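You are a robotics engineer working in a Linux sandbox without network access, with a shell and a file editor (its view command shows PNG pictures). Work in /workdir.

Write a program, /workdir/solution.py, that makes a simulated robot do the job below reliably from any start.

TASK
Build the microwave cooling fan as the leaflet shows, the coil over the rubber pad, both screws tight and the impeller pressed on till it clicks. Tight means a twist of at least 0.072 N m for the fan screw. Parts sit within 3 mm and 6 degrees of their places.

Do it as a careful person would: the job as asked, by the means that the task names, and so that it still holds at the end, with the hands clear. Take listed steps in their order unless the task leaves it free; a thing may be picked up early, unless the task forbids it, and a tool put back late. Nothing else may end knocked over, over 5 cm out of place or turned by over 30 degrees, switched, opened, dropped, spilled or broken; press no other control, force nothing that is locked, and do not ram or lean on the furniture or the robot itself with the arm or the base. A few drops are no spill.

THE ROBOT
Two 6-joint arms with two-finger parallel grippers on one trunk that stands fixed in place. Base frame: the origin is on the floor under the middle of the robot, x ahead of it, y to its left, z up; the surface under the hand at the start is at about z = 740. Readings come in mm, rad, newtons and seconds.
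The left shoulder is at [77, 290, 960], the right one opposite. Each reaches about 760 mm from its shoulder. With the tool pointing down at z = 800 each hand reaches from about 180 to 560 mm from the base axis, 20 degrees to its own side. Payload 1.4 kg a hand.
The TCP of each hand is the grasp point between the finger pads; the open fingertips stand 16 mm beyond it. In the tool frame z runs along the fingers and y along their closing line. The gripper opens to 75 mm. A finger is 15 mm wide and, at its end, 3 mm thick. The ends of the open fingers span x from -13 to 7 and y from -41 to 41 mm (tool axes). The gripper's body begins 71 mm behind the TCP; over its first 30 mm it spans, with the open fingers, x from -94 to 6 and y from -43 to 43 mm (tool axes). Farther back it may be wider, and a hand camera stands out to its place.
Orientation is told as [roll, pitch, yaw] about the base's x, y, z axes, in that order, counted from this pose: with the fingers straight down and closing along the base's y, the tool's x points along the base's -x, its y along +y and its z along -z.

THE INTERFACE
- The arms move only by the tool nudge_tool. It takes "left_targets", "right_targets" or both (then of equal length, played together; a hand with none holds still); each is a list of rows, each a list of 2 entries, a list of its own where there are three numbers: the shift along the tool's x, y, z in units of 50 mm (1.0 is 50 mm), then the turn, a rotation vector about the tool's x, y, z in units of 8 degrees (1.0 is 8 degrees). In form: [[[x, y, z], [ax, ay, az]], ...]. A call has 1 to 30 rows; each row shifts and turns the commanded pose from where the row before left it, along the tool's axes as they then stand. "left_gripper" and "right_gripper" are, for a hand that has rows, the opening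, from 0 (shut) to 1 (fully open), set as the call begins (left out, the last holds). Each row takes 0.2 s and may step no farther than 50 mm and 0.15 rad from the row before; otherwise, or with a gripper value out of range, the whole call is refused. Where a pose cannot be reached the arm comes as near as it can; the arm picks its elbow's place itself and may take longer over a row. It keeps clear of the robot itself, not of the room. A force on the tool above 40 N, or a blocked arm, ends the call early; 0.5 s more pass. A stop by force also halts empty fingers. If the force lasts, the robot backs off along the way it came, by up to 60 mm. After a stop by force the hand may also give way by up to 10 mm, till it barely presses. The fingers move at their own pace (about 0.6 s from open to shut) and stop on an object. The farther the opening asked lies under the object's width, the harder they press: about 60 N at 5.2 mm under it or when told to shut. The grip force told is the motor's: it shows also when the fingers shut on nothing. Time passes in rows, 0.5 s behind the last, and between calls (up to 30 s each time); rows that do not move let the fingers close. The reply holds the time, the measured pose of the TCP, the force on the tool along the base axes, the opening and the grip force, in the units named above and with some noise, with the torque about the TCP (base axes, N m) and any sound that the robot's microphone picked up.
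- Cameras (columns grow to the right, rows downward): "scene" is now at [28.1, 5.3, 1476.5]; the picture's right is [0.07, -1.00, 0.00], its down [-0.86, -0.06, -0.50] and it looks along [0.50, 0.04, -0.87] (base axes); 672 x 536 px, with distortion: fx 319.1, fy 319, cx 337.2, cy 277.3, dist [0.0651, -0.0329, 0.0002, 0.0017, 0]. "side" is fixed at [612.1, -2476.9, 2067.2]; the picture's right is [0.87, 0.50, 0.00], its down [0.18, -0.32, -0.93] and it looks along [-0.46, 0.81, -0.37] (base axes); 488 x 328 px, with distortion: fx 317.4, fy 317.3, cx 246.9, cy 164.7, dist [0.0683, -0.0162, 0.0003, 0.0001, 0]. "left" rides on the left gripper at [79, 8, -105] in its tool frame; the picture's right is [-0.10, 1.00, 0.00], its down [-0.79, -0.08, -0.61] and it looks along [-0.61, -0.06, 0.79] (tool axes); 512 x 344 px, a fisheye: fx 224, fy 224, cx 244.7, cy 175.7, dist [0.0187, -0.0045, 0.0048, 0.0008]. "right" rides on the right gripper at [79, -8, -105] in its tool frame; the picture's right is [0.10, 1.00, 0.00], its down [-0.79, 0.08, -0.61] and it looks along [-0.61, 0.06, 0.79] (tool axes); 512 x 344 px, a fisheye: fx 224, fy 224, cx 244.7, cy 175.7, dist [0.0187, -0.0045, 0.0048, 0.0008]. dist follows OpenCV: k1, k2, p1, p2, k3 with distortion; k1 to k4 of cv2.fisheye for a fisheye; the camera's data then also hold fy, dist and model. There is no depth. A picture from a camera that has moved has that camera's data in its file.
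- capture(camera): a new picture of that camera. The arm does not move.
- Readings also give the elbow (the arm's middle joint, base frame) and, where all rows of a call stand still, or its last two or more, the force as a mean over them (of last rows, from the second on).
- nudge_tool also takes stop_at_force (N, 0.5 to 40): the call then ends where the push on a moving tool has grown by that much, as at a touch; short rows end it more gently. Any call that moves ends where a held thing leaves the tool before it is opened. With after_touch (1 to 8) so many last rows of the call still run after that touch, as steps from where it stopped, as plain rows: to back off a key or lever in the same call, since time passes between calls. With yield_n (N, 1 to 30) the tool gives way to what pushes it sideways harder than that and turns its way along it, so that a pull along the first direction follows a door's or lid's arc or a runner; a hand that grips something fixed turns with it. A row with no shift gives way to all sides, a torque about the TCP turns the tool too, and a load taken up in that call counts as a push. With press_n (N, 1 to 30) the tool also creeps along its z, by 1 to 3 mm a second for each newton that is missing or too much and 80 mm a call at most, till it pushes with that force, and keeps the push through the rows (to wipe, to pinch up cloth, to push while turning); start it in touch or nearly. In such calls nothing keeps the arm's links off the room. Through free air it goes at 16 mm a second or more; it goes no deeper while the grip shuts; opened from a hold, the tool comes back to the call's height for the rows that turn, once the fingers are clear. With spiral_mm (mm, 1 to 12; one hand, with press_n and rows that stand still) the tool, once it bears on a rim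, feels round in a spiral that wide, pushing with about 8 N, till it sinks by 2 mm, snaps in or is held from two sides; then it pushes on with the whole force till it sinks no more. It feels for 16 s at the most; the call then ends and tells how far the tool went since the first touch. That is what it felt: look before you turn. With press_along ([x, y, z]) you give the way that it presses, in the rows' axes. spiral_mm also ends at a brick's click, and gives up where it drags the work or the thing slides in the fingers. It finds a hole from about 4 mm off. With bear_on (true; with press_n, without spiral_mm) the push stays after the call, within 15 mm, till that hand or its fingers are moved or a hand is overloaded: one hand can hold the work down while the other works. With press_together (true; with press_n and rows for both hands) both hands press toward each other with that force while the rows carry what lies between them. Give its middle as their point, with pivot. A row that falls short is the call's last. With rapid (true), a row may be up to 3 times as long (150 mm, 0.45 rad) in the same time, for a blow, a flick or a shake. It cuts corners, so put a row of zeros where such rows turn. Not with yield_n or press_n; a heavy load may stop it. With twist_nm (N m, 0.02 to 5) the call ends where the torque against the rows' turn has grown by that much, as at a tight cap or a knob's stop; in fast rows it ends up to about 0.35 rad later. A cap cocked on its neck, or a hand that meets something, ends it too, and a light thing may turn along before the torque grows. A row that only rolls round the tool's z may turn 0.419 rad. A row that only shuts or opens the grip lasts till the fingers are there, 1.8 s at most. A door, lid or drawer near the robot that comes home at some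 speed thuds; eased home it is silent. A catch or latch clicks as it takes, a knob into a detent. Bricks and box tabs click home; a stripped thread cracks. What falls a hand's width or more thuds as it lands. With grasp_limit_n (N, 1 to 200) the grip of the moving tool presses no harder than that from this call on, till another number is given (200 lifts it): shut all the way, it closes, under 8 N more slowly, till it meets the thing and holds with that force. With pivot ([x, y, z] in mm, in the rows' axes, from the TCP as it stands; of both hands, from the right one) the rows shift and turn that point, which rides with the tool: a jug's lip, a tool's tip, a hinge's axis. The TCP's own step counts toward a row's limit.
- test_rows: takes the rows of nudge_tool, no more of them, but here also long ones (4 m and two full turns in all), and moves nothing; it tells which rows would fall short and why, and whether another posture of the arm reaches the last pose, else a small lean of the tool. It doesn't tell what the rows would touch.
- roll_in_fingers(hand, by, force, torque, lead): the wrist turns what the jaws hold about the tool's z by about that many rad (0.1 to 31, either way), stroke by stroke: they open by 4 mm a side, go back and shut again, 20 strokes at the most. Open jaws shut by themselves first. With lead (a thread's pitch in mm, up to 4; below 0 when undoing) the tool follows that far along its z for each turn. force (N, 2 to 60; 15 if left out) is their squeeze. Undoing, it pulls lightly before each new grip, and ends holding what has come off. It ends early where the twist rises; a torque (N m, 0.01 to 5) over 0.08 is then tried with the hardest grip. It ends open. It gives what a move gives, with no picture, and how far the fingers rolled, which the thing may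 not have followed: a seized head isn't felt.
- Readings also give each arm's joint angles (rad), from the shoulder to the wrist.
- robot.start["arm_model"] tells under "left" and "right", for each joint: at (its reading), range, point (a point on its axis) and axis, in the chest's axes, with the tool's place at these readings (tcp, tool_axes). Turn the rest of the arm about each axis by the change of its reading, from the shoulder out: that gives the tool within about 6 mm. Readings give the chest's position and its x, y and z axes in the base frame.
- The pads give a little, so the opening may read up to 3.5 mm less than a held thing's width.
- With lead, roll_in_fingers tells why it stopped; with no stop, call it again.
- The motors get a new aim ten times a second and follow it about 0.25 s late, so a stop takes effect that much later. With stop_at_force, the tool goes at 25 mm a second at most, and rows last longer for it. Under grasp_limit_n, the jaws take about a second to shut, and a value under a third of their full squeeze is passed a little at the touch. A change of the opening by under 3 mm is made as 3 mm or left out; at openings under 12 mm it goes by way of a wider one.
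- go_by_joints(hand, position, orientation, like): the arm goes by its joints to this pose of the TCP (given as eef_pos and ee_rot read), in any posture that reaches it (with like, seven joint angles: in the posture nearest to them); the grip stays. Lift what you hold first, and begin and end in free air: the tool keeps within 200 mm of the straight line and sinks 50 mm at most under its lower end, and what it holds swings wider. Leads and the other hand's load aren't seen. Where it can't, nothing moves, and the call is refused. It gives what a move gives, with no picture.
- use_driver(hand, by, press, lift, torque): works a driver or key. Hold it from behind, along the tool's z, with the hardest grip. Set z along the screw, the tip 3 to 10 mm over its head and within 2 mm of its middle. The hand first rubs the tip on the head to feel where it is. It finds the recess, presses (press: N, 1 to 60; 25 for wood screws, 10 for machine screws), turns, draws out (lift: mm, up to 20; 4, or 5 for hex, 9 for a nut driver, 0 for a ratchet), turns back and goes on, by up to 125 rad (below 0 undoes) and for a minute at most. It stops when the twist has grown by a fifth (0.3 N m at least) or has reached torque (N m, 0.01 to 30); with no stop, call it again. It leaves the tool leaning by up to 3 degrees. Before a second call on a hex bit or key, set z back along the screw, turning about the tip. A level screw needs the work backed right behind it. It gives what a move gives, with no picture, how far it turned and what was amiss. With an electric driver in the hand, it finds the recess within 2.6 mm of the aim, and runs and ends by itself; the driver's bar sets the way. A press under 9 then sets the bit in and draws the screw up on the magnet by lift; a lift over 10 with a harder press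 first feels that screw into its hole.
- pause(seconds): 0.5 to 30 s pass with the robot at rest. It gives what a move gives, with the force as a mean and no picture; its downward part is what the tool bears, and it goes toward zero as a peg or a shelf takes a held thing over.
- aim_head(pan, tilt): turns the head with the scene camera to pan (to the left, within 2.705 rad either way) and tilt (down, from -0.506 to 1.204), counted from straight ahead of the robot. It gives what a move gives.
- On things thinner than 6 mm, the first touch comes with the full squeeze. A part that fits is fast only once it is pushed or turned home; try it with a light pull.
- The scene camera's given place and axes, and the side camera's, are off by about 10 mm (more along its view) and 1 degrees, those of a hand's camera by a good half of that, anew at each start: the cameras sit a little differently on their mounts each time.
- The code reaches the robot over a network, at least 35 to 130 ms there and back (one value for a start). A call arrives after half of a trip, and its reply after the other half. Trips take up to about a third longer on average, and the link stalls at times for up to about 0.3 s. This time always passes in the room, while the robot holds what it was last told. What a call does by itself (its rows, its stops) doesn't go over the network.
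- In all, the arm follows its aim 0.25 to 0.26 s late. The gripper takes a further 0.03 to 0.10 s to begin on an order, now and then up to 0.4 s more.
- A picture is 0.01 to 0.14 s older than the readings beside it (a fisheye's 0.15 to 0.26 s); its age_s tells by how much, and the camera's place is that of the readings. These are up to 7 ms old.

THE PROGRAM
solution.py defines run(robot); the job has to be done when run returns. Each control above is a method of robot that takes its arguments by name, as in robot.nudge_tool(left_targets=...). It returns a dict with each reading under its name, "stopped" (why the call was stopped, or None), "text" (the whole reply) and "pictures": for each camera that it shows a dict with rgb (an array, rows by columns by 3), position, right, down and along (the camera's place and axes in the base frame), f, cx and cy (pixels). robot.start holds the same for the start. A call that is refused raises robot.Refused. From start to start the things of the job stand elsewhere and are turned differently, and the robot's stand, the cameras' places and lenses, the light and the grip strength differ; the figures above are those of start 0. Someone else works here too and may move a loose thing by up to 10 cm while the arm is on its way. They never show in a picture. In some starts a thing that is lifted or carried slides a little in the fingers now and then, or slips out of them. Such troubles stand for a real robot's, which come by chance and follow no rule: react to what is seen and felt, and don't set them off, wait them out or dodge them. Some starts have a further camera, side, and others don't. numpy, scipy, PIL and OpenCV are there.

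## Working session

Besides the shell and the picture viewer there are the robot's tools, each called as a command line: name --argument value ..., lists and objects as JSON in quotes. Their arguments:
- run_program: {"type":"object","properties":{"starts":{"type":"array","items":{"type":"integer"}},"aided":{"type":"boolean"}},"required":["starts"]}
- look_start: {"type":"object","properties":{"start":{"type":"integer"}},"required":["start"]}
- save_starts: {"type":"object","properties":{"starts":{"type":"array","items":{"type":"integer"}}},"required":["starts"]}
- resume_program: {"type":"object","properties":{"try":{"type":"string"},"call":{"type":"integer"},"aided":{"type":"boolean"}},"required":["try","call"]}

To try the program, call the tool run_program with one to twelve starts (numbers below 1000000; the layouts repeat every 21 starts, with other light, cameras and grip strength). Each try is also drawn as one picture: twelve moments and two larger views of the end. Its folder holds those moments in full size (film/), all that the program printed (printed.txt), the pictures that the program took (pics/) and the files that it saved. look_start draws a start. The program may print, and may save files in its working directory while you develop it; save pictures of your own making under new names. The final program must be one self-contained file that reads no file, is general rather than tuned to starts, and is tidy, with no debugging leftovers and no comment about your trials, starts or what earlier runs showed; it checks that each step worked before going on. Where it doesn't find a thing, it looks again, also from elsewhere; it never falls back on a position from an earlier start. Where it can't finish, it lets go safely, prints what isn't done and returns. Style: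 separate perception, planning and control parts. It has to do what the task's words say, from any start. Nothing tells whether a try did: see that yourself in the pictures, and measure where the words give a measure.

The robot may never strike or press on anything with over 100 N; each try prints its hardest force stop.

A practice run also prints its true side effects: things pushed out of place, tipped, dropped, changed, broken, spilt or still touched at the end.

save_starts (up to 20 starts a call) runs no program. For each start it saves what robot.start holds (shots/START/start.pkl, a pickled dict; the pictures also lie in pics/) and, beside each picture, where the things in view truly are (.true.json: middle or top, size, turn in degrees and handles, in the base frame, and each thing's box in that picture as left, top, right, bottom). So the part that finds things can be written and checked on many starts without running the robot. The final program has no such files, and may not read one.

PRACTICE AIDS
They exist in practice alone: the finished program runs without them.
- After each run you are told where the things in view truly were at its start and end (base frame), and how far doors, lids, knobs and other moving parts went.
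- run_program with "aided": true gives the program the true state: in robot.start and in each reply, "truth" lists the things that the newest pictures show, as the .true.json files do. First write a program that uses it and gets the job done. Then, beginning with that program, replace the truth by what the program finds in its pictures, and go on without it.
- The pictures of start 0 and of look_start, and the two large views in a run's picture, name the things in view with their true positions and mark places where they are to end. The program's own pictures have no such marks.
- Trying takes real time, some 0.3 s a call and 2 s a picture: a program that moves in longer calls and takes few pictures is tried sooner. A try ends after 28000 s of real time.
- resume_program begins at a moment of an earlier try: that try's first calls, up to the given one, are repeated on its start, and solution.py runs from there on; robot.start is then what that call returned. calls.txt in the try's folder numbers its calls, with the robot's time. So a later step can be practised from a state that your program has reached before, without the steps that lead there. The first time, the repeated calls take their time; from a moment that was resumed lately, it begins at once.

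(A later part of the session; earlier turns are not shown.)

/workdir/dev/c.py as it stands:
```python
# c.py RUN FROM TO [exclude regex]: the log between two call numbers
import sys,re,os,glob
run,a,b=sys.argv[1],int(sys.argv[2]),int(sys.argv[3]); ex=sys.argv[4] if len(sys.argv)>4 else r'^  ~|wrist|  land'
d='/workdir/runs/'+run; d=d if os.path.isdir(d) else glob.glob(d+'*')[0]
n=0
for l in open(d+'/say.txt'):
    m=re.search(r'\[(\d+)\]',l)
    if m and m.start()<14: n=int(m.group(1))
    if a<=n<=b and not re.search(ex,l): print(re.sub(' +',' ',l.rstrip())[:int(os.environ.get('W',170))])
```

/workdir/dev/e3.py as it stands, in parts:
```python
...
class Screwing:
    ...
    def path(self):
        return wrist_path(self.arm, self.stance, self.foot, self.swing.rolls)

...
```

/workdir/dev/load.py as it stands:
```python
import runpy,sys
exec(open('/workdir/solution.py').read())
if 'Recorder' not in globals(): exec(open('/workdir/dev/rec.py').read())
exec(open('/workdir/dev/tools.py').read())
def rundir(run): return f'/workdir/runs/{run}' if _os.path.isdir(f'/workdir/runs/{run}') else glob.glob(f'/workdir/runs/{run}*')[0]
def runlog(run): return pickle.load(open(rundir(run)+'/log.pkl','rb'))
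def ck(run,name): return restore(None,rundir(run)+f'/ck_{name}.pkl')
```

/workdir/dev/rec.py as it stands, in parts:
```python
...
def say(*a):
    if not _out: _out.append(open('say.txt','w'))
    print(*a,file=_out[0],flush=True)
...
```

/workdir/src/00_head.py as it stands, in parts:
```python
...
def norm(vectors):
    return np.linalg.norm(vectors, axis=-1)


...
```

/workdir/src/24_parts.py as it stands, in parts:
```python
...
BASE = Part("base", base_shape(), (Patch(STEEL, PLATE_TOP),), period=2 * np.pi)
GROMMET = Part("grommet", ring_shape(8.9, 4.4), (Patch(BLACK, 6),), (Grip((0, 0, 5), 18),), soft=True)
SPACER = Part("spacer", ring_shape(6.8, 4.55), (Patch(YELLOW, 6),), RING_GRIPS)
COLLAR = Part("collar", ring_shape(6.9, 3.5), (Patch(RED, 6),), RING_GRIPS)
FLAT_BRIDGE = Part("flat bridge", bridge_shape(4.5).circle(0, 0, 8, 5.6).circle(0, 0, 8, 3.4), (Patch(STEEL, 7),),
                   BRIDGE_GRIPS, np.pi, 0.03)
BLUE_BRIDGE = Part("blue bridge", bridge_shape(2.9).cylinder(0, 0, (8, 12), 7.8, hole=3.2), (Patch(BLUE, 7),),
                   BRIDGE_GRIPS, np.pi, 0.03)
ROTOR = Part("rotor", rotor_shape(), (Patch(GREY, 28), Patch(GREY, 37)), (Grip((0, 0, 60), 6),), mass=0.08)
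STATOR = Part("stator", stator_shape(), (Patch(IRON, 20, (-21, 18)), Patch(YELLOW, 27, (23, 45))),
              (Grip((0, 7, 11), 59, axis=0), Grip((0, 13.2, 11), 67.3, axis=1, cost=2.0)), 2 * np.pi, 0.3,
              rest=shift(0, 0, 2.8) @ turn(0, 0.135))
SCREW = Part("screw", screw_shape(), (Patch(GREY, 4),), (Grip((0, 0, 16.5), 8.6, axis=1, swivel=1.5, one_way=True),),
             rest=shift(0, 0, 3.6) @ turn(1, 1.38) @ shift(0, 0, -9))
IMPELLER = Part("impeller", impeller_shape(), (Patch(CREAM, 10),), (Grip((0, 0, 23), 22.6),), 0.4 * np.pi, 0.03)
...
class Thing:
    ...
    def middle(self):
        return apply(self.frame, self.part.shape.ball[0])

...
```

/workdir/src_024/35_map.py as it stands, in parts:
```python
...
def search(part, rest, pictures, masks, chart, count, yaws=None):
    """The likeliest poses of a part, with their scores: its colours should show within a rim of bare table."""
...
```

View /workdir/v/a.png

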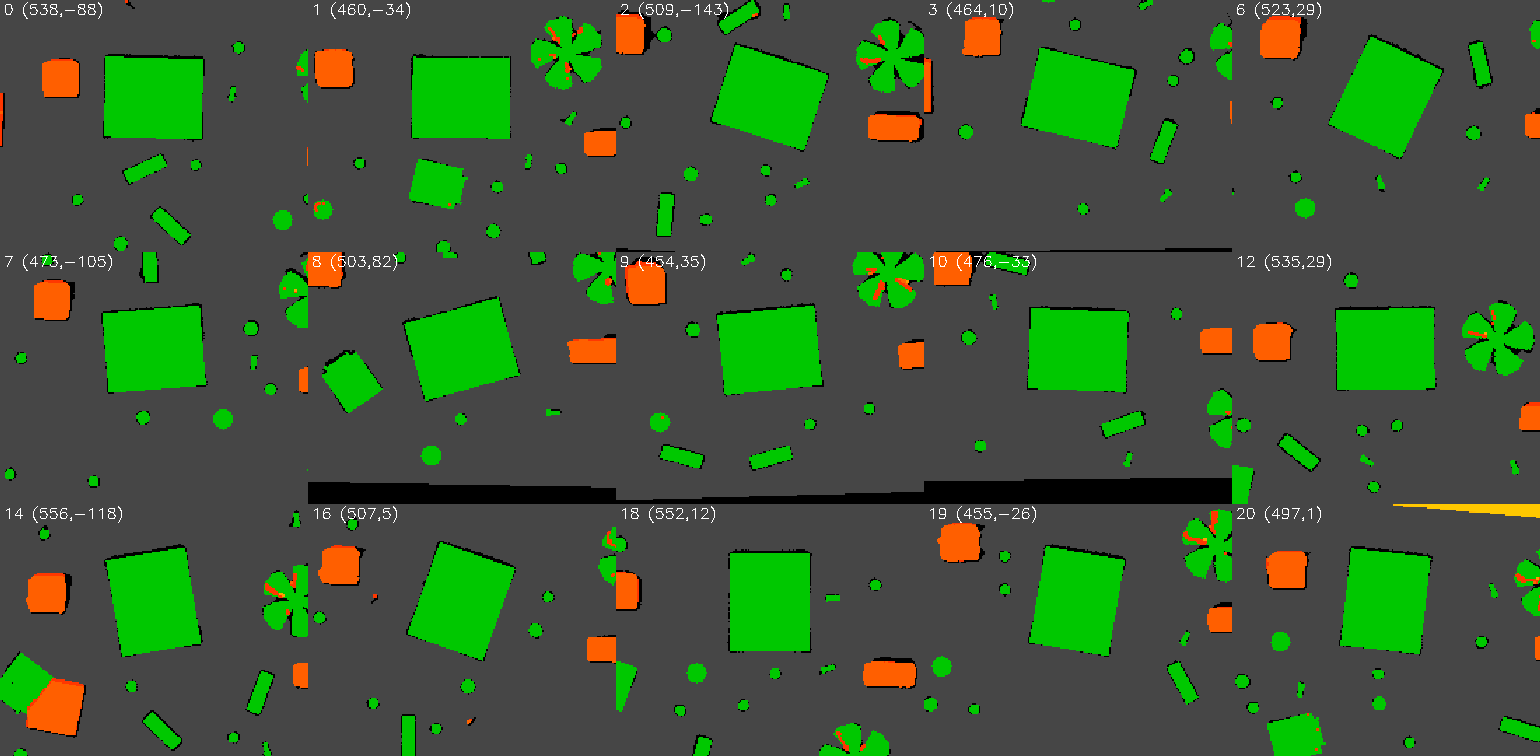

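```bash
cd /workdir; cat > dev/f5.py <<'E'
import glob,re
for f in sorted(glob.glob('/workdir/runs/0[12]*/say.txt')):
    L=open(f).read().split('\n'); plan=''; li=None
    for i,l in enumerate(L):
        if 'PLAN' in l: plan=' '.join(l.split()[1:5])
        if 'SWING' in l: plan='SWING'
        if 'lifted' in l or 'closed' in l: li=l.split()[0]
        if ('left the tool' in l or 'lost its hold' in l) and plan!='SWING':
            print(f[14:27],plan,'picked',li,'|',re.sub(' +',' ',l)[:150])
E
python dev/f5.py; grep -h "built screw\|built grommet\|built spacer\|built collar\|built impeller\|built stator" runs/02[56]*/say.txt | python -c "
import sys,re,collections
D=collections.defaultdict(list)
for l in sys.stdin:
    m=re.search(r'built (\w+) q(\S+) n(\d+).*colour (\S+)',l); D[m[1]].append((float(m[2]),float(m[4]),int(m[3])))
for k,v in D.items(): print(k,len(v),' '.join('%.2f/%.2f'%x[:2] for x in sorted(v,key=lambda x:x[1])[:14]),'... median q %.2f colour %.2f'%(sorted(x[0] for x in v)[len(v)//2],sorted(x[1] for x in v)[len(v)//2]))
"
```

```text
025_start237/ PLAN spacer left relay picked [359] |  >> [360] nudge_tool stopped in row 20 (left hand): the held thing left the tool; the commanded pose is now the measured one
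025_start237/ PLAN spacer left relay picked [359] | [360] TROUBLE the left hand has lost its hold
025_start246/ PLAN impeller right cost picked [469] |  >> [488] nudge_tool stopped in row 18 (right hand): the held thing left the tool; the commanded pose is now the measured one
025_start246/ PLAN impeller right cost picked [469] | [488] TROUBLE the right hand has lost its hold
026_start252/ PLAN flat bridge right picked [179] |  >> [180] nudge_tool stopped in row 6 (right hand): the held thing left the tool; the commanded pose is now the measured one
026_start252/ PLAN flat bridge right picked [179] | [180] TROUBLE the right hand has lost its hold
026_start258/ PLAN screw right cost picked [508] |  >> [580] nudge_tool stopped in row 24 (right hand): the held thing left the tool; the commanded pose is now the measured one
026_start258/ PLAN screw right cost picked [508] | [580] TROUBLE the right hand has lost its hold
grommet 44 0.76/0.04 0.84/0.05 0.78/0.07 0.84/0.13 0.21/0.16 0.74/0.21 0.85/0.24 0.64/0.25 0.84/0.26 0.62/0.27 0.80/0.29 0.64/0.31 0.67/0.32 0.71/0.37 ... median q 0.74 colour 0.46
spacer 80 0.44/0.13 0.73/0.13 0.63/0.14 0.71/0.17 0.38/0.17 0.61/0.17 0.65/0.18 0.80/0.18 0.50/0.19 0.58/0.20 0.81/0.21 0.59/0.21 0.84/0.21 0.58/0.21 ... median q 0.62 colour 0.37
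stator 19 0.60/0.45 0.67/0.47 0.59/0.48 0.64/0.48 0.62/0.50 0.62/0.50 0.56/0.51 0.57/0.53 0.62/0.53 0.70/0.55 0.60/0.56 0.52/0.57 0.59/0.58 0.54/0.59 ... median q 0.60 colour 0.55
screw 35 0.44/0.35 0.45/0.41 0.51/0.44 0.47/0.44 0.42/0.45 0.34/0.45 0.36/0.46 0.35/0.47 0.26/0.47 0.25/0.47 0.46/0.49 0.54/0.51 0.40/0.51 0.47/0.52 ... median q 0.47 colour 0.52
collar 11 0.67/0.48 0.23/0.50 0.15/0.54 0.50/0.54 0.48/0.58 0.43/0.61 0.57/0.61 0.42/0.66 0.54/0.67 0.30/0.69 0.24/0.70 ... median q 0.43 colour 0.61
impeller 5 0.39/0.21 0.36/0.53 0.41/0.60 0.35/0.73 0.53/0.83 ... median q 0.39 colour 0.60
```

```bash
cd /workdir; W=150 python dev/c.py 025_start237 356 385 'wrist|land|~.*(base|built)' | head -24; echo ====; W=150 python dev/c.py 025_start246 484 520 'wrist|land|~.*(base|built)' | head -24; echo ====; W=150 python dev/c.py 026_start252 177 200 'wrist|land|~.*(base|built)' | head -14; echo ====;  W=150 python dev/c.py 026_start258 575 600 'wrist|land|~.*(base|built)' | head -14; grep -h "slid" runs/02[456]*/say.txt | cut -c1-110 | sed 's/  */ /g' | awk '{print $4,$5}' | sort | uniq -c | sort -rn | head -5
```

```text
 [357] contact above 0.1
 ~ [357] resight spacer q0.30 n75 d [3.1 1.2 0.2] [0 0 0] colour 0.40
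 [357] in hand error [ 0.26 -0.32 -0.15]
 [358] closed 11.3 53.0 N [ 5.48 0. 18.05]
 [359] lifted 11.3 53.0 N
 >> [360] nudge_tool stopped in row 20 (left hand): the held thing left the tool; the commanded pose is now the measured one
[360] TROUBLE the left hand has lost its hold
 truth: base [529.0, 38.0, 776.0] -24.0 0 grommet(22 -2 17 y-82 t0) spacer(-22 -2 63 y146 t0) grommet(-23 -3 17 y38 t0) spacer(-22 -2 35 y140 t0) spac
[369] PLAN spacer left cost 1.8 [355.26 146.51 745.2 ] tilt 0.50 0.50 J6 0.5 -0.2 bend 2.16 0.89 grip 14
 ~ [371] resight spacer q0.51 n74 d [ 2.9 0.8 -0.1] [0 0 0] colour 0.70
 ~ [375] resight spacer q0.54 n75 d [-0.8 -0.3 -0.1] [0 0 0] colour 0.70
 [378] contact above -1.3
 ~ [378] resight spacer q0.51 n74 d [0.4 0.5 0. ] [0 0 0] colour 0.71
 [378] in hand error [-3.05 0.95 1.8 ]
 ~ [381] resight spacer q0.50 n74 d [-0.2 0.5 -0. ] [0 0 0] colour 0.71
 [384] contact above 0.5
 ~ [384] resight spacer q0.49 n75 d [ 0.4 -0.7 0.1] [0 0 0] colour 0.72
 [384] in hand error [0.71 0.27 0.09]
 [385] closed 12.1 53.2 N [ 4.28 -0. 18.6 ]
====
 [484] push 33 [ 0.52 4.94 -6.25] [24. -3. 2.] [-3.1, -0.8, 33.1]
[485] TROUBLE the impeller does not go home
 truth: base [421.0, -202.0, 776.0] 89.0 0 spacer(22 -3 63 y136 t0) grommet(22 -3 17 y80 t0) spacer(-22 -2 63 y-79 t0) spacer(23 -2 35 y72 t0) bridge(
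 >> [488] nudge_tool stopped in row 18 (right hand): the held thing left the tool; the commanded pose is now the measured one
[488] TROUBLE the right hand has lost its hold
 truth: base [421.0, -202.0, 776.0] 89.0 0 spacer(23 -2 63 y137 t0) grommet(22 -3 17 y80 t0) spacer(-22 -2 63 y-80 t0) spacer(23 -2 35 y72 t0) bridge(
====
 [178] contact above 0.8
 ~ [178] resight flat bridge q0.85 n168 d [ 0.9 -0.5 -3. ] [ 2 -7 -3] colour 0.92
 [178] in hand error [-0.29 1.15 -0.14]
 [179] closed 17.4 59.5 N [-2.49 -0. 16.97]
 >> [180] nudge_tool stopped in row 6 (right hand): the held thing left the tool; the commanded pose is now the measured one
[180] TROUBLE the right hand has lost its hold
 truth: base [529.0, -91.0, 776.0] 88.0 0 grommet(-23 -3 17 y72 t0) grommet(22 -2 17 y32 t0)
[190] PLAN flat bridge right cost 1.6 [442.32 -77.4 744.17] tilt 0.50 0.50 J6 -1.7 -1.2 bend 1.21 0.77 grip 18
 ~ [192] resight flat bridge q0.74 n168 d [-0.2 0.1 -2.2] [-4 3 5] colour 0.53
 ~ [194] resight flat bridge q0.64 n168 d [-1.3 3. -1.8] [-1 0 2] colour 0.40
 [197] contact above -0.2
 ~ [197] resight flat bridge q0.63 n168 d [-0.7 1.7 -0.7] [-2 0 1] colour 0.36
 [197] in hand error [-0.82 -2.17 0.36]
 [198] closed 17.2 59.9 N [ 2.71 0. 18.78]
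====
 [575] rub depth 0.7 [-1.16 1.87]
 ~ [576] held screw q0.42 n46 d [-0.2 0.2 -0.3] [-2 0 2] [11.92 5.86 22.4 ]
 [576] look: off entry [0.23 0.57 0.26] turn [ -9. 11. -23.] open 7.9 (z75 y-113 t0) (z85 y52 t17)
[577] TROUBLE the screw does not go onto the blue bridge
 truth: base [529.0, 38.0, 776.0] -24.0 0 grommet(22 -2 17 y-61 t0) spacer(-23 -3 35 y70 t0) spacer(23 -2 63 y65 t0) grommet(-23 -3 17 y34 t0) spacer(
 >> [580] nudge_tool stopped in row 24 (right hand): the held thing left the tool; the commanded pose is now the measured one
[580] TROUBLE the right hand has lost its hold
 truth: base [529.0, 38.0, 776.0] -24.0 0 grommet(22 -2 17 y-61 t0) spacer(-23 -3 35 y70 t0) spacer(23 -2 63 y65 t0) grommet(-23 -3 17 y34 t0) spacer(
[589] PLAN screw right relay screw cost 3.3 [380.83 -74.63 743.58] tilt 0.00 0.00 J6 1.4 -0.3 bend 1.49 1.01 grip 8.6
 ~ [591] resight screw q0.52 n0 d [-1. 2. 0.] [0 0 0]
 ~ [593] resight screw q0.57 n0 d [ 0.2 -0.5 0. ] [0 0 0]
 [595] contact above -1.6
 ~ [595] resight screw q0.47 n0 d [-0.5 0.2 0. ] [0 0 0]
 [595] in hand error [-1.03 1.15 0.06]
      3 spacer q0.54
      2 spacer q0.62
      2 spacer q0.47
      2 grommet q0.55
      2 grommet q0.51
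```

```bash
cd /workdir; W=150 python dev/c.py 026_start233 95 215 'wrist|land|~.*(base|resight)|contact|in hand' | head -90
```

```text
 ~ [97] held grommet q0.32 n61 d [-0.1 0. -0.8] [0 0 0] [ 4.26 -0.23 12.4 ]
 [97] look: off entry [ 0.25 -1.89 5.97] turn [-10. -10. -1.] open 17.2
 [100] trim miss 0.43 probe 0.0 dip depth 0.9 [-0.02 1.24]
 [101] rub depth 3.2 [1.89 0.83]
 ~ [102] held grommet q0.34 n61 d [-0.1 -0. -0.5] [0 0 0] [ 4.18 -0.23 11.9 ]
 [102] look: off entry [ 1.33 1.43 -1.49] turn [ 9. -18. 23.] open 17.2
 ~ [105] held grommet q0.39 n61 d [ 0. -0. 0.1] [0 1 0] [ 5.03 -0.36 10.69]
 [105] look: off entry [0.24 0.5 1.8 ] turn [ 3. -7. -5.] open 17.2
 [109] trim miss 1.74 probe 1.3 dip depth -0.1 [-0.32 0.51]
 [110] rub depth -0.2 [0.48 0.71]
 ~ [111] held grommet q0.39 n67 d [0. 0. 0.1] [0 0 0] [ 5.04 -0.36 10.8 ]
 [111] look: off entry [0.54 0.66 1.66] turn [ 24. 3. -122.] open 17.2
 ~ [114] held grommet q0.33 n61 d [ 0. 0. -0.1] [0 0 0] [ 4.1 -0.2 12.12]
 [114] look: off entry [-0.1 -1.84 6.33] turn [-12. -5. -4.] open 17.2
 [118] trim miss 0.54 probe -1.3 dip depth 3.3 [1.13 1.31]
 [119] rub depth 4.0 [0.9 0.66]
 ~ [120] held grommet q0.32 n61 d [-0. 0. -0.1] [0 0 0] [ 4.09 -0.19 12. ]
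 [120] look: off entry [ 1.51 1.3 -2.57] turn [ 10. -14. 21.] open 17.2
 ~ [125] held grommet q0.33 n72 d [ 0. -0. 0.2] [0 0 0] [ 5.59 -0.38 10.04]
 [125] look: off entry [-1.2 0.92 2.55] turn [ 8. -7. 1.] open 17.2
 [129] trim miss 1.13 probe 2.4 dip depth 0.1 [-1.29 0.16]
 [130] rub depth -0.0 [-0.71 -0.06]
 ~ [131] held grommet q0.38 n72 d [ 0. 0. -0.] [0 0 0] [ 5.59 -0.35 10. ]
 [131] look: off entry [-0.69 -0.27 2.44] turn [ 34. 13. -154.] open 17.2
 ~ [134] held grommet q0.31 n61 d [-0.1 0. -0.4] [0 0 0] [ 4.15 -0.17 11.72]
 [134] look: off entry [-1.07 -0.78 0.88] turn [-2. -2. -2.] open 17.2
 [138] trim miss 0.12 probe -2.4 dip depth 3.5 [2.16 1.66]
 [139] rub depth 4.0 [2.32 1.41]
 ~ [140] held grommet q0.31 n61 d [0. 0. 0.1] [0 0 0] [ 4.16 -0.17 11.83]
 [140] look: off entry [ 1.51 1.29 -2.16] turn [ 12. -17. 6.] open 17.2
 ~ [143] held grommet q0.37 n71 d [ 0. -0. 0.2] [0 0 0] [ 5.39 -0.37 10.15]
 [143] look: off entry [0.61 0.95 2.14] turn [ 0. -9. -2.] open 17.2
 [147] trim miss 0.91 probe 0.0 dip depth 0.2 [-0.06 1.33]
 [148] rub depth 0.3 [0.9 0.65]
 ~ [149] held grommet q0.35 n72 d [-0. -0. -0.] [0 0 0] [ 5.39 -0.37 10.15]
 [149] look: off entry [0.9 0.93 1.86] turn [ 22. -0. -108.] open 17.2
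[150] TROUBLE the grommet does not go onto the base
 truth: base [528.0, -120.0, 776.0] 75.0 0 grommet(-28 1 81 y-117 t20)
 ~ [154] held grommet q0.36 n61 d [-0. 0. -0.3] [0 0 0] [ 4.29 -0.2 11.4 ]
[158] PLAN grommet right cost 0.6 [397.71 -57.96 745.12] tilt 0.20 0.20 J6 -0.7 -1.2 bend 1.42 1.02 grip 18
 [168] closed 16.0 8.9 N [ 1.33 -0. 18.13]
 [169] lifted 16.0 8.8 N
 ~ [171] held grommet q0.33 n52 d [-0.1 0. -0.2] [0 0 0] [ 1.26 0.01 17.91]
 [171] look: off entry [-2.08 -1.23 20.55] turn [-9. 14. 3.] open 16.0
 ~ [173] held grommet q0.39 n52 d [-0. -0. -0.1] [0 1 0] [ 1.22 -0.02 17.81]
 [173] look: off entry [ 0.29 -1.95 6.16] turn [-5. -3. -4.] open 16.0
 [177] trim miss 0.22 probe 0.0 dip depth 9.0 [-0.24 0.18]
 ~ [178] held grommet q0.46 n56 d [ 0. -0. 0.] [1 0 0] [ 1.24 -0.02 17.86]
 [178] look: off entry [-0.78 -0.31 -8.05] turn [19. 7. 0.] open 16.8
 [179] seat [-1.01 -0.64 0.71] [-5.4, -0.8, 4.3]
 ~ [180] held grommet q0.45 n57 d [-0.1 -0.1 -0.4] [0 0 0] [ 1.1 -0.08 17.49]
 [180] look: off entry [ -0.72 0.4 -58.44] turn [-14. 4. -7.] open 17.2
 ~ [184] built grommet q0.65 n43 d [0. 0.1 0. ] [0 0 0] colour 0.56
 truth: base [528.0, -120.0, 776.0] 75.0 0 grommet(-22 -3 17 y-99 t0)
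CHECKPOINT 1 call 184 t 340.4 cpu 29
[184] PLAN grommet right cost 2.1 [598.05 7.53 745.32] tilt 0.60 0.60 J6 -0.0 1.3 bend 0.58 1.04 grip 18
 [193] closed 15.6 9.2 N [ 2.78 -0. 19.38]
 [194] lifted 15.6 9.5 N
 ~ [196] held grommet q0.33 n50 d [ 0.1 -0. 0.1] [0 1 0] [ 2.84 -0. 19.45]
 [196] look: off entry [ 1.33 -0.32 18.34] turn [-9. -6. -6.] open 15.6
 ~ [198] held grommet q0.37 n51 d [-0.2 -0. -0.2] [0 2 0] [ 2.68 -0.02 19.23]
 [198] look: off entry [ 0.42 -0.97 6.37] turn [ 0. -1. 2.] open 15.6
 [202] trim miss 2.65 probe 0.0 dip depth 1.6 [-0.81 -2.61]
 [203] rub depth 1.9 [-0.91 -2.83]
 ~ [204] held grommet q0.32 n52 d [ 0.3 -0. 0.4] [0 0 0] [ 2.99 -0.03 19.65]
 [204] look: off entry [-2.01 -3.01 -0.8 ] turn [ -8. 4. -38.] open 15.6
 ~ [207] held grommet q0.27 n52 d [ 0.1 -0. 0.1] [0 0 0] [ 3.67 -0.13 18.82]
 [207] look: off entry [0.14 0.46 0.25] turn [-1. -4. -3.] open 15.6
 [210] trim miss 0.39 probe 0.0 dip depth 2.5 [0.15 0.81]
 [211] rub depth 3.4 [0.37 0.53]
 ~ [212] held grommet q0.29 n52 d [0.1 0. 0.1] [0 0 0] [ 3.74 -0.12 18.91]
 [212] look: off entry [-0.06 0.92 -2.29] turn [ 5. 6. 16.] open 15.6
 ~ [215] held grommet q0.33 n55 d [0.2 0. 0.2] [0 0 0] [ 5.63 -0.29 16.43]
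 [215] look: off entry [ 0.36 -1.13 4.63] turn [-4. -8. -4.] open 15.6
```

```bash
cd /workdir; W=150 python dev/c.py 026_start252 572 700 'wrist|land|~.*(base|built)|truth' | head -70; python - <<'E'
import pickle
start,log=pickle.load(open('/workdir/runs/026_start252/log.pkl','rb'))
last=None
for i,(n,k,r) in enumerate(log):
    s=[(t['centre'],t['yaw'],t['tilt']) for t in r.get('truth') or [] if t['name']=='fan screw' and t['centre'][2]<760]
    if s and s!=last and i>560: print(i+1,s); last=s
E
```

```text
CHECKPOINT 11 call 574 t 970.9 cpu 70
[574] PLAN screw right relay screw cost 3.6 [ 541.19 -458.32 743.58] tilt 0.20 0.20 J6 -0.1 1.2 bend 0.75 1.43 grip 8.6
 ~ [576] resight screw q0.73 n0 d [-14.1 -3.3 0. ] [ 0 0 867]
[576] PLAN screw right relay screw cost 3.7 [ 534.19 -460.32 743.58] tilt 0.20 0.20 J6 0.5 1.2 bend 0.74 1.43 grip 8.6
 ~ [578] resight screw q0.18 n0 d [ -9.4 -15.5 0. ] [ 0 0 867]
[578] PLAN screw right relay screw cost 3.7 [ 528.44 -469.57 743.58] tilt 0.20 0.20 J6 -0.3 1.2 bend 0.76 1.43 grip 8.6
 ~ [580] resight screw q-0.12 n0 d [ 6.1 13.9 0. ] [ 0 0 -479]
 ~ [580] resight screw q1.16 n0 d [10.8 4.4 0. ] [ 0 0 1002]
[580] PLAN screw right relay screw cost 3.5 [ 535.94 -457.57 743.58] tilt 0.20 0.20 J6 -0.0 1.2 bend 0.81 1.44 grip 8.6
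 ~ [582] resight screw q1.07 n0 d [-2.6 7.9 0. ] [ 0 0 -1923]
[582] PLAN screw right relay screw cost 3.7 [ 532.69 -463.82 743.58] tilt 0.20 0.20 J6 0.6 1.2 bend 0.74 1.43 grip 8.6
 ~ [584] resight screw q0.51 n0 d [-11.2 -11.2 0. ] [ 0 0 912]
[584] PLAN screw right relay screw cost 3.7 [ 525.44 -468.57 743.58] tilt 0.20 0.20 J6 -0.3 1.2 bend 0.79 1.43 grip 8.6
 ~ [586] resight screw q0.36 n0 d [11. 14.7 0. ] [ 0 0 -605]
[586] PLAN screw right relay screw cost 3.7 [ 534.44 -458.57 743.58] tilt 0.20 0.20 J6 0.3 1.2 bend 0.74 1.43 grip 8.6
 ~ [588] resight screw q1.11 n0 d [ -4.8 -13.3 0. ] [ 0 0 957]
[588] PLAN screw right relay screw cost 3.7 [ 531.44 -464.07 743.58] tilt 0.20 0.20 J6 -0.6 1.2 bend 0.75 1.43 grip 8.6
 ~ [590] resight screw q-0.25 n0 d [ 0.5 14.5 0. ] [ 0 0 -524]
 ~ [590] resight screw q-0.19 n0 d [ 0.7 15.1 0. ] [ 0 0 -479]
[590] TROUBLE the screw is not where it was
[598] PLAN screw right relay screw cost 2.9 [ 545.05 -199. 743.58] tilt 0.50 0.50 J6 0.3 -1.4 bend 1.42 0.79 grip 8.6
 ~ [600] resight screw q-0.29 n0 d [-4.4 3.4 0. ] [ 0 0 135]
 ~ [600] resight screw q-0.30 n0 d [-6.9 22.5 0. ] [ 0 0 180]
[600] TROUBLE the screw is not where it was
[608] PLAN screw right relay screw cost 2.8 [ 563.81 -470.69 743.58] tilt 0.40 0.40 J6 -0.0 -1.4 bend 1.05 0.74 grip 8.6
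 ~ [610] resight screw q-0.73 n0 d [-17.2 8.2 0. ] [ 0 0 -3097]
 ~ [610] resight screw q1.07 n0 d [-39.3 5.5 0. ] [ 0 0 -2013]
[610] PLAN screw right relay screw cost 3.6 [ 538.81 -462.44 743.58] tilt 0.40 0.40 J6 0.1 -0.3 bend 1.18 1.72 grip 8.6
 ~ [612] resight screw q0.85 n0 d [18.3 9.5 0. ] [ 0 0 -2880]
[612] PLAN screw right relay screw cost 3.6 [ 546.31 -466.19 743.58] tilt 0.30 0.30 J6 0.1 -1.4 bend 0.92 1.49 grip 8.6
 ~ [614] resight screw q1.04 n0 d [-14.4 5.2 0. ] [ 0 0 659]
[614] PLAN screw right relay screw cost 3.7 [ 537.31 -462.19 743.58] tilt 0.20 0.20 J6 1.0 1.2 bend 0.70 1.43 grip 8.6
 ~ [616] resight screw q1.07 n0 d [-4.6 -6. 0. ] [ 0 0 -659]
[616] PLAN screw right cost 2.7 [ 527.31 -466.94 743.58] tilt 0.60 0.78 J6 1.4 1.0 bend 0.85 0.99 grip 8.6
 ~ [618] resight screw q0.83 n0 d [-18.2 8.7 0. ] [ 0 0 1354]
[618] PLAN screw right relay screw cost 3.7 [ 519.81 -456.94 743.58] tilt 0.20 0.20 J6 0.4 1.2 bend 0.88 1.43 grip 8.6
 ~ [620] resight screw q1.09 n0 d [10.5 -3.5 0. ] [ 0 0 -659]
[620] PLAN screw right relay screw cost 3.7 [ 525.31 -462.94 743.58] tilt 0.10 0.10 J6 1.0 1.2 bend 0.69 1.39 grip 8.6
 ~ [622] resight screw q-0.30 n0 d [ -9.3 -13.8 0. ] [ 0 0 1129]
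 ~ [622] resight screw q-0.30 n0 d [ -9.3 -13.8 0. ] [ 0 0 1129]
[622] TROUBLE the screw is not where it was
[630] PLAN screw right relay screw cost 2.9 [ 599.12 -481.89 743.58] tilt 0.50 0.50 J6 -0.1 -1.4 bend 0.95 0.79 grip 8.6
 ~ [632] resight screw q-0.28 n0 d [-10.1 4.9 0. ] [ 0 0 -45]
 ~ [632] resight screw q0.26 n0 d [-40.7 16.1 0. ] [ 0 0 2925]
[632] PLAN screw right relay screw cost 2.9 [ 574.62 -471.64 743.58] tilt 0.50 0.50 J6 0.1 -0.3 bend 1.04 1.83 grip 8.6
 ~ [634] resight screw q-0.65 n0 d [-9.4 -0.6 0. ] [ 0 0 135]
 ~ [634] resight screw q-0.69 n0 d [-11.9 0.2 0. ] [ 0 0 135]
[634] TROUBLE the screw is not where it was
[642] PLAN screw right relay screw cost 3.5 [ 548.19 -466.07 743.58] tilt 0.20 0.20 J6 0.2 -1.3 bend 0.65 1.44 grip 8.6
 ~ [644] resight screw q1.07 n0 d [-16.4 15.1 0. ] [ 0 0 1706]
[644] PLAN screw right relay screw cost 3.8 [ 538.19 -462.32 743.58] tilt 0.10 0.10 J6 -1.6 -1.2 bend 0.73 1.30 grip 8.6
 ~ [646] resight screw q0.39 n0 d [-1.1 -4.2 0. ] [ 0 0 -1571]
[646] PLAN screw right relay screw cost 4.1 [ 530.44 -456.32 743.58] tilt 0.50 0.50 J6 -0.4 -1.4 bend 1.38 0.78 grip 8.6
 ~ [648] resight screw q0.84 n0 d [-5.9 -9.9 0. ] [ 0 0 -2401]
[648] PLAN screw right relay screw cost 3.8 [ 540.44 -463.57 743.58] tilt 0.60 0.60 J6 0.1 -1.5 bend 1.48 1.55 grip 8.6
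 ~ [650] resight screw q0.64 n0 d [20. 8.7 0. ] [ 0 0 -2401]
[650] PLAN screw right relay screw cost 3.8 [ 550.44 -467.57 743.58] tilt 0.20 0.20 J6 0.2 1.2 bend 0.61 1.44 grip 8.6
 ~ [652] resight screw q1.09 n0 d [-9.6 6.6 0. ] [ 0 0 -45]
 ~ [654] resight screw q0.31 n0 d [-8.3 -4. 0. ] [ 0 0 390]
 [658] contact above -0.4
 ~ [658] resight screw q0.98 n0 d [-2.3 1.3 0. ] [ 0 0 -255]
 [658] in hand error [ 1.71 -1.67 0.62]
 ~ [661] resight screw q0.95 n0 d [2.6 4.9 0. ] [ 0 0 285]
 [664] contact above 0.3
 ~ [664] resight screw q0.92 n0 d [ 1.6 -1.7 0. ] [ 0 0 -300]
 [664] in hand error [ 1.01 -1.9 0.4 ]
 [665] closed 26.0 59.8 N [15.4 0. 14.25]
[665] TROUBLE the fingers did not get hold of the screw
[668] PLAN screw right relay screw cost 3.8 [ 534.96 -460.69 743.55] tilt 0.10 0.10 J6 -1.6 -1.2 bend 0.76 1.30 grip 8.6
 ~ [670] resight screw q-1.58 n0 d [ 12.8 -13.1 -0. ] [ 0 0 -1661]
562 [([659.0, -58.0, 744.0], -129.0, 79)]
```

```bash
cd /workdir; cat src/30_picture.py
```

```text
# ======================================================================
# Perception: pictures and edge fits
# ======================================================================

class Picture:
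    """One picture of a hand's fisheye camera, with the arm's state when it was taken."""

    RIM = 246
    BORDER = 3
    TONE_STEPS = (0.02, 0.005, 0.005)

    def __init__(self, data, arm):
        self.arm, self.joints, self.opening = arm, arm.joints, arm.opening
        self._values = self._tool = None
        self.rgb = data["rgb"]
        self.size = np.array(self.rgb.shape[1::-1])
        self.focal = np.array([data["f"], data["fy"]])
        self.centre = np.array([data["cx"], data["cy"]])
        self.distortion = np.r_[np.asarray(data["dist"])[::-1], 1.0]

    @property
    def tool(self):
        if self._values is not self.arm.calibration.values:
            self._values, self._tool = self.arm.calibration.values, self.arm.calibration.tool(self.joints)
        return self._tool

    @property
    def camera(self):
        return self.tool @ self.arm.calibration.mount

    @property
    @lru_cache(maxsize=10)
    def smooth(self):
        return cv2.GaussianBlur(self.rgb.astype(np.float32), (0, 0), 0.6)

    @property
    def coarse_rays(self):
        """The pixels of every fourth row and column, and their rays."""
        pixels = np.stack(np.meshgrid(*(np.arange(1.5, n, 4) for n in self.size)), -1)
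        return pixels, self.rays(pixels)

    @cached_property
    def clear(self):
        """1 for the pixels that look past the hand, else 0."""
        (pixels, rays), mount = self.coarse_rays, self.arm.calibration.mount
        hidden = Hand.shape(round(self.opening)).hides(mount[:3, 3], apply(mount, 200 * rays.reshape(-1, 3)), 1.5)
        clear = self.inside(pixels) & ~hidden.reshape(pixels.shape[:2])
        return cv2.resize(clear.astype(np.uint8), self.size, interpolation=cv2.INTER_NEAREST)

    @property
    def logarithms(self):
        """The logarithms of each pixel's brightness, red to green and blue to green."""
        return np.log(self.smooth + 6) @ np.float32([[1 / 3, 1, 0], [1 / 3, -1, -1], [1 / 3, 0, 1]])

    @property
    def on_bench(self):
        """Which of the coarse pixels look at the table's plane within the arms' reach."""
        camera = self.camera
        ways = self.coarse_rays[1] @ camera[:3, :3].T
        spots = camera[:3, 3] + ways * (TABLE_Z - camera[2, 3]) / np.minimum(ways[..., 2:], -1e-3)
        return (np.abs(spots[..., :2] - (480, 0)) < (260, 450)).all(-1) & (self.clear[2::4, 2::4] > 0)

    @cached_property
    def tones(self):
        """Brightness, redness and blueness against the bare table nearby, as three planes of bytes."""
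        logarithms, on_bench, tint = self.logarithms, self.on_bench, self.arm.calibration.table_tint
        coarse = logarithms[2::4, 2::4]
        for _ in range(3):
            bare = (on_bench * np.exp(-(norm(coarse[..., 1:] - tint) / 0.035) ** 4)).astype(np.float32) + 1e-6
            tint = ((coarse[..., 1:] * bare[..., None]).sum((0, 1)) + 200 * tint) / (bare.sum() + 200)
        light = cv2.GaussianBlur(bare * coarse[..., 0], (0, 0), 5) + 0.01 * np.average(coarse[..., 0], weights=bare)
        light = cv2.resize(light / (cv2.GaussianBlur(bare, (0, 0), 5) + 0.01), self.size)
        return [np.clip(128.5 + (logarithms[..., channel] - table) / step, 0, 255).astype(np.uint8)
                for channel, (table, step) in enumerate(zip((light, *tint), self.TONE_STEPS))]

    def share(self, colour):
        """How well each pixel has this colour, from 0 to 255."""
        shares = []
        for plane, (low, high), step in zip(self.tones, astuple(colour), self.TONE_STEPS):
            levels = np.arange(256) - 128
            table = np.clip(np.minimum(levels - low / step, high / step - levels) / 10 + 0.5, 0, 1)
            shares.append(cv2.LUT(plane, (255 * table).astype(np.uint8)))
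        return np.minimum.reduce(shares)

    @lru_cache(maxsize=6)
    def paleness(self, close):
        """From -1 for the tint of the table round about to 1 for that of steel. From close by, dim steel counts too."""
        tint = np.clip(self.tones[2] - self.tones[1].astype(np.float32) + 128, 0, 255)
        tint -= np.clip(cv2.medianBlur(tint.astype(np.uint8), 41), 110, 146)
        level = np.clip(0.4 * cv2.dilate(cv2.blur(tint, (2, 2)) * self.clear, np.ones((25, 25))), 12 if close else 20, 20)
        return np.clip((tint - level) / (0.8 * level), -1, 1) * self.clear

    def beside(self, things):
        """1 for the pixels that show neither the hand nor these things, else 0."""
        mask, back = self.clear.copy(), inverse(self.camera)
        for thing in things:
            for corners in thing.part.shape.hulls:
                points = apply(back @ thing.frame, corners)
                if points[:, 2].min() > 0:
                    outline = cv2.convexHull(np.rint(self.project(points)).astype(np.int32))
                    cv2.polylines(cv2.fillConvexPoly(mask, outline, 0), [outline], True, 0, 3)
        return mask

    @lru_cache(maxsize=6)
    def gradient(self, blur):
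        soft = cv2.GaussianBlur(self.smooth, (0, 0), blur)
        return np.stack(np.gradient(soft, axis=(1, 0)), -1)

    def project(self, points):
        """Pixels of points given in the camera's frame."""
        off_axis = np.maximum(np.hypot(points[..., 0], points[..., 1]), 1e-9)
        angle = np.arctan2(off_axis, points[..., 2])
        scale = angle * np.polyval(self.distortion, angle ** 2) / off_axis
        return points[..., :2] * scale[..., None] * self.focal + self.centre

    def rays(self, pixels):
        """Unit directions, in the camera's frame, in which pixels look."""
        flat = (np.asarray(pixels, float) - self.centre) / self.focal
        angle = bent = np.maximum(norm(flat), 1e-9)
        for _ in range(6):
            angle = bent / np.polyval(self.distortion, angle ** 2)
        return np.concatenate([flat * (np.sin(angle) / bent)[..., None], np.cos(angle)[..., None]], -1)

    def inside(self, pixels):
        return ((pixels > self.BORDER).all(-1) & (pixels < self.size - 1 - self.BORDER).all(-1)
                & (norm(pixels - self.centre) < self.RIM))

    def find_edges(self, pixels, normals, reach):
        """How far along each normal the nearest strong edge lies, and its contrast."""
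        steps = np.arange(-reach - 1, reach + 1.01, 0.5)
        lines = (pixels[:, None] + steps[:, None] * normals[:, None]).astype(np.float32)
        profiles = cv2.remap(self.smooth, lines, None, cv2.INTER_CUBIC, borderMode=cv2.BORDER_REPLICATE)
        slopes, steps = norm(profiles[:, 2:] - profiles[:, :-2]), steps[2:-2]
        before, here, after = slopes[:, :-2], slopes[:, 1:-1], slopes[:, 2:]
        merit = np.sqrt(here) * np.exp(-(steps / reach) ** 2) * (here >= before) * (here > after)
        best = np.arange(len(pixels)), merit.argmax(1)
        bend = np.minimum(before[best] - 2 * here[best] + after[best], -1e-6)
        contrast = here[best] * (merit[best] > 0)
        return steps[best[1]] + np.clip(0.25 * (before[best] - after[best]) / bend, -0.5, 0.5), contrast


@dataclass
class Sight:
    """A shape in a picture. The camera and the screens, which may hide it, share one frame."""

    picture: Picture
    shape: Shape
    camera: np.ndarray
    screens: list = field(default_factory=list)

    def edges(self, frame):
        """The visible edge points of the shape at this pose, with their pixels and normals."""
        to_camera = inverse(self.camera) @ frame
        eye = inverse(to_camera)[:3, 3]
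        points, tangents = self.shape.edges(eye)
        pixels = self.picture.project(apply(to_camera, points))
        shown = self.picture.inside(pixels) & ~self.shape.hides(eye, points)
        for shape, place in self.screens:
            back = inverse(place)
            shown[shown] = ~shape.hides(apply(back, self.camera[:3, 3]), apply(back @ frame, points[shown]), 0.6)
        along = self.picture.project(apply(to_camera, points + 0.1 * tangents)) - pixels
        return points[shown], pixels[shown], unit(along[shown])[:, ::-1] * (1, -1)

    def linearised(self, frame, reach):
        """How the edges move with a twist of the pose, how far off they are, and their weights."""
        points, pixels, normals = self.edges(frame)
        if not len(points):
            return np.empty((0, 6)), np.empty(0), np.empty(0)
        to_camera = inverse(self.camera) @ frame
        nearby = self.picture.project(apply(to_camera, points + 0.01 * np.eye(3)[:, None]))
        slopes = ((nearby - pixels) * normals).sum(-1).T / 0.01
        offsets, contrast = self.picture.find_edges(pixels, normals, reach)
        return np.c_[slopes, np.cross(points, slopes)], offsets, contrast ** 2 / (contrast ** 2 + 30)


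@dataclass
class Fit:
    frame: np.ndarray
    covariance: np.ndarray
    quality: float
    count: int


def fit_pose(sights, frame, doubt, reaches=(4, 3, 2, 2, 1.5, 1.5), expected=None):
    """Moves a shape onto its edges. The doubt is the covariance of its twist away from the expected pose."""
    expected = frame if expected is None else expected
    prior = np.linalg.inv(doubt)
    for reach in reaches:
        slopes, offsets, strength = map(np.concatenate, zip(*(s.linearised(frame, reach) for s in sights)))
        drift, step = to_twist(inverse(expected) @ frame), np.zeros(6)
        for tolerance in np.maximum(0.35, reach * np.array([0.5, 0.3, 0.22, 0.17])):
            weights = strength / (1 + ((offsets - slopes @ step) / tolerance) ** 2) ** 2 / (3 * tolerance ** 2)
            information = slopes.T @ (slopes * weights[:, None]) + prior
            step = np.linalg.solve(information, slopes.T @ (weights * offsets) - prior @ drift)
        frame = frame @ from_twist(step)
    agreement = strength * np.exp(-((offsets - slopes @ step) / 0.8) ** 2)
    return Fit(frame, np.linalg.inv(information), agreement.sum() / max(len(agreement), 8), len(agreement))


def scan(sight, frame, steps, blur=1.2):
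    """How well the shape's edges lie on the picture's for each shift (in the camera's parent axes)."""
    points, _, normals = sight.edges(frame)
    if len(points) < 8:
        return np.zeros(len(steps))
    chosen = slice(None, None, 1 + len(points) // 160)
    back = inverse(sight.camera)
    spots = apply(back @ frame, points[chosen]) + (steps @ back[:3, :3].T)[:, None]
    pixels = np.clip(np.rint(sight.picture.project(spots)).astype(int), 0, sight.picture.size - 1)
    across = np.einsum("spcd,pd->spc", sight.picture.gradient(blur)[pixels[..., 1], pixels[..., 0]], normals[chosen])
    contrast = norm(across) * blur
    return (contrast / (contrast + 6)).mean(1)


def locate(sights, frame, steps, doubt, turns=(np.eye(4),), reaches=(3, 2, 2, 1.5, 1.5)):
    """Fits a shape, beginning at whichever of the shifts and turns suits the pictures best."""
    starts = [frame @ turned for turned in turns]
    blur = 1.2 if len(steps) < 2 or norm(steps[1] - steps[0]) < 1.6 else 1.8
    scores = np.array([sum(scan(sight, start, steps, blur) for sight in sights) for start in starts])
    which, step = np.unravel_index(scores.argmax(), scores.shape)
    return fit_pose(sights, moved(starts[which], steps[step]), doubt, reaches)


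def gleam(sight, frame, steps):
    """How much paleness (square mm) a steel shape explains, for each shift: it is pale where it mirrors what is above."""
    points, normals = sight.shape.facets
    eye, back = apply(inverse(frame), sight.camera[:3, 3]), inverse(sight.camera)
    ways = unit(eye - points)
    facing = (ways * normals).sum(1)
    upward = (2 * facing[:, None] * normals - ways) @ frame[2, :3]
    weights = np.maximum(facing, 0) * np.clip(0.5 + 2 * upward, 0, 1) * ~sight.shape.hides(eye, points)
    shown = weights >= 0.01 * weights.max()
    pixels = sight.picture.project(apply(back @ frame, points[shown]) + (steps @ back[:3, :3].T)[:, None])
    paleness = sight.picture.paleness(bool(norm(eye) < 215))
    return cv2.remap(paleness, pixels.astype(np.float32), None, cv2.INTER_LINEAR) @ weights[shown]


def locate_steel(sights, frames, steps, penalties=0.0):
    """Of these poses and shifts the one that gleams most, and its mean gleam."""
    scores = np.array([np.mean([gleam(sight, frame, steps) for sight in sights], 0) for frame in frames]) - penalties
    which, step = np.unravel_index(scores.argmax(), scores.shape)
    return moved(frames[which], steps[step]), scores.max()


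def locate_screw(sights, screw, reach, angles=HEADINGS):
    """The pose of a lying screw, sought this far away and turned by these angles, and its gleam.

    What gleams on beyond its ends is something longer.
    """
    frame = locate_steel(sights, screw.frame @ screw.swung(angles), lattice(1.0, reach, reach, 0))[0]
    frame, shine = locate_steel(sights, frame @ screw.swung(np.arange(-4, 5) * 0.045), lattice(0.25, 1, 1, 0))
    beyond = np.mean([gleam(sight, frame, np.outer((-17, 17), frame[:3, 2] * (1, 1, 0))) for sight in sights], 0)
    return frame, shine - 3 * max(beyond.max(), 0)
```

```bash
cd /workdir; cat > dev/f6.py <<'E'
exec(open('/workdir/dev/load.py').read())
NAMES={'rubber grommet':GROMMET,'brass spacer':SPACER,'thrust collar':COLLAR,'flat bearing bridge':FLAT_BRIDGE,'blue bearing bridge':BLUE_BRIDGE,'fan rotor':ROTOR,'fan stator':STATOR,'fan impeller':IMPELLER,'fan screw':SCREW,'fan base':BASE}
def truth0(run,n=110):
    st,log=runlog(run); T=[]
    for r in [st]+[r for _,_,r in log[:n]]:
        for t in r.get('truth') or []:
            if t['centre'][2]<800 and all(o['name']!=t['name'] or norm(np.array(o['centre'])[:2]-t['centre'][:2])>12 for o in T): T.append(t)
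    return T
RUNS=sorted(_os.path.basename(_os.path.dirname(f)) for f in glob.glob('/workdir/runs/02[456]*/ck_0.pkl'))
if __name__=='__main__':
  for run in RUNS:
    c=ck(run,'0'); T=truth0(run,60); b=c.bench; out=[]
    B=[t for t in T if t['name']=='fan base'][0]
    for th in b.loose:
        d=min([norm(np.array(t['centre'])[:2]-th.middle[:2]) for t in T if NAMES.get(t['name']) is th.part]+[999])
        if d>30: out.append('FALSE %s %s'%(th.part.name,th.middle[:2].round()))
    for t in T:
        p=NAMES.get(t['name'])
        if p and p is not BASE and min([norm(np.array(t['centre'])[:2]-th.middle[:2]) for th in b.loose if th.part is p]+[999])>30: out.append('MISSED %s %s'%(p.name,t['centre'][:2]))
    print(run,int(run.split('start')[1])%21,out,[t['centre'][:2] for t in T if 'driver' in t['name']])
E
python dev/f6.py
```

```text
024_start210 0 [] [[525.0, -462.0]]
024_start211 1 [] [[493.0, -377.0]]
024_start213 3 [] [[424.0, -402.0]]
024_start215 5 [] [[268.0, -320.0]]
024_start218 8 [] [[488.0, -248.0]]
024_start219 9 [] [[553.0, -318.0]]
024_start220 10 [] [[480.0, -405.0]]
024_start226 16 [] [[408.0, -331.0]]
025_start233 2 ['FALSE impeller [ 570. -318.]', 'FALSE blue bridge [627. -98.]', 'FALSE screw [ 610. -352.]', 'FALSE screw [ 630. -166.]', 'MISSED blue bridge [641.0, -70.0]', 'MISSED impeller [597.0, -295.0]', 'MISSED screw [645.0, -137.0]', 'MISSED screw [407.0, -173.0]'] [[491.0, -437.0]]
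025_start235 4 [] [[269.0, -360.0]]
025_start237 6 [] [[483.0, -351.0]]
025_start238 7 [] [[364.0, -497.0]]
025_start242 11 [] [[309.0, -280.0]]
025_start243 12 [] [[454.0, -353.0]]
025_start244 13 ['FALSE screw [ 649. -192.]', 'MISSED screw [632.0, -217.0]'] [[367.0, -285.0]]
025_start245 14 ['FALSE spacer [659.   4.]', 'FALSE screw [ 590. -484.]', 'MISSED grommet [323.0, 77.0]', 'MISSED spacer [306.0, 217.0]', 'MISSED grommet [434.0, 179.0]', 'MISSED spacer [305.0, -2.0]', 'MISSED rotor [345.0, 166.0]', 'MISSED stator [424.0, 77.0]', 'MISSED spacer [642.0, 46.0]', 'MISSED screw [660.0, -308.0]'] [[525.0, -497.0]]
025_start246 15 [] [[445.0, -480.0]]
025_start248 17 [] [[443.0, -303.0]]
025_start249 18 [] [[507.0, -262.0]]
026_start233 2 ['FALSE impeller [ 569. -318.]', 'FALSE blue bridge [624. -99.]', 'FALSE spacer [629. 274.]', 'FALSE grommet [598.   8.]', 'FALSE screw [ 633. -168.]', 'MISSED grommet [608.0, 36.0]', 'MISSED blue bridge [641.0, -70.0]', 'MISSED impeller [597.0, -295.0]', 'MISSED spacer [623.0, 304.0]', 'MISSED screw [645.0, -137.0]'] [[491.0, -437.0]]
026_start242 11 [] [[309.0, -280.0]]
026_start245 14 [] [[525.0, -497.0]]
026_start249 18 [] [[507.0, -262.0]]
026_start250 19 [] [[416.0, -402.0]]
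026_start251 20 [] [[437.0, -406.0]]
026_start252 0 ['FALSE screw [ 566. -473.]', 'MISSED screw [659.0, -58.0]'] [[525.0, -462.0]]
026_start255 3 [] [[424.0, -402.0]]
026_start257 5 [] [[268.0, -320.0]]
026_start258 6 [] [[483.0, -351.0]]
026_start268 16 ['MISSED screw [340.0, -2.0]', 'MISSED screw [507.0, 141.0]'] [[408.0, -331.0]]
```

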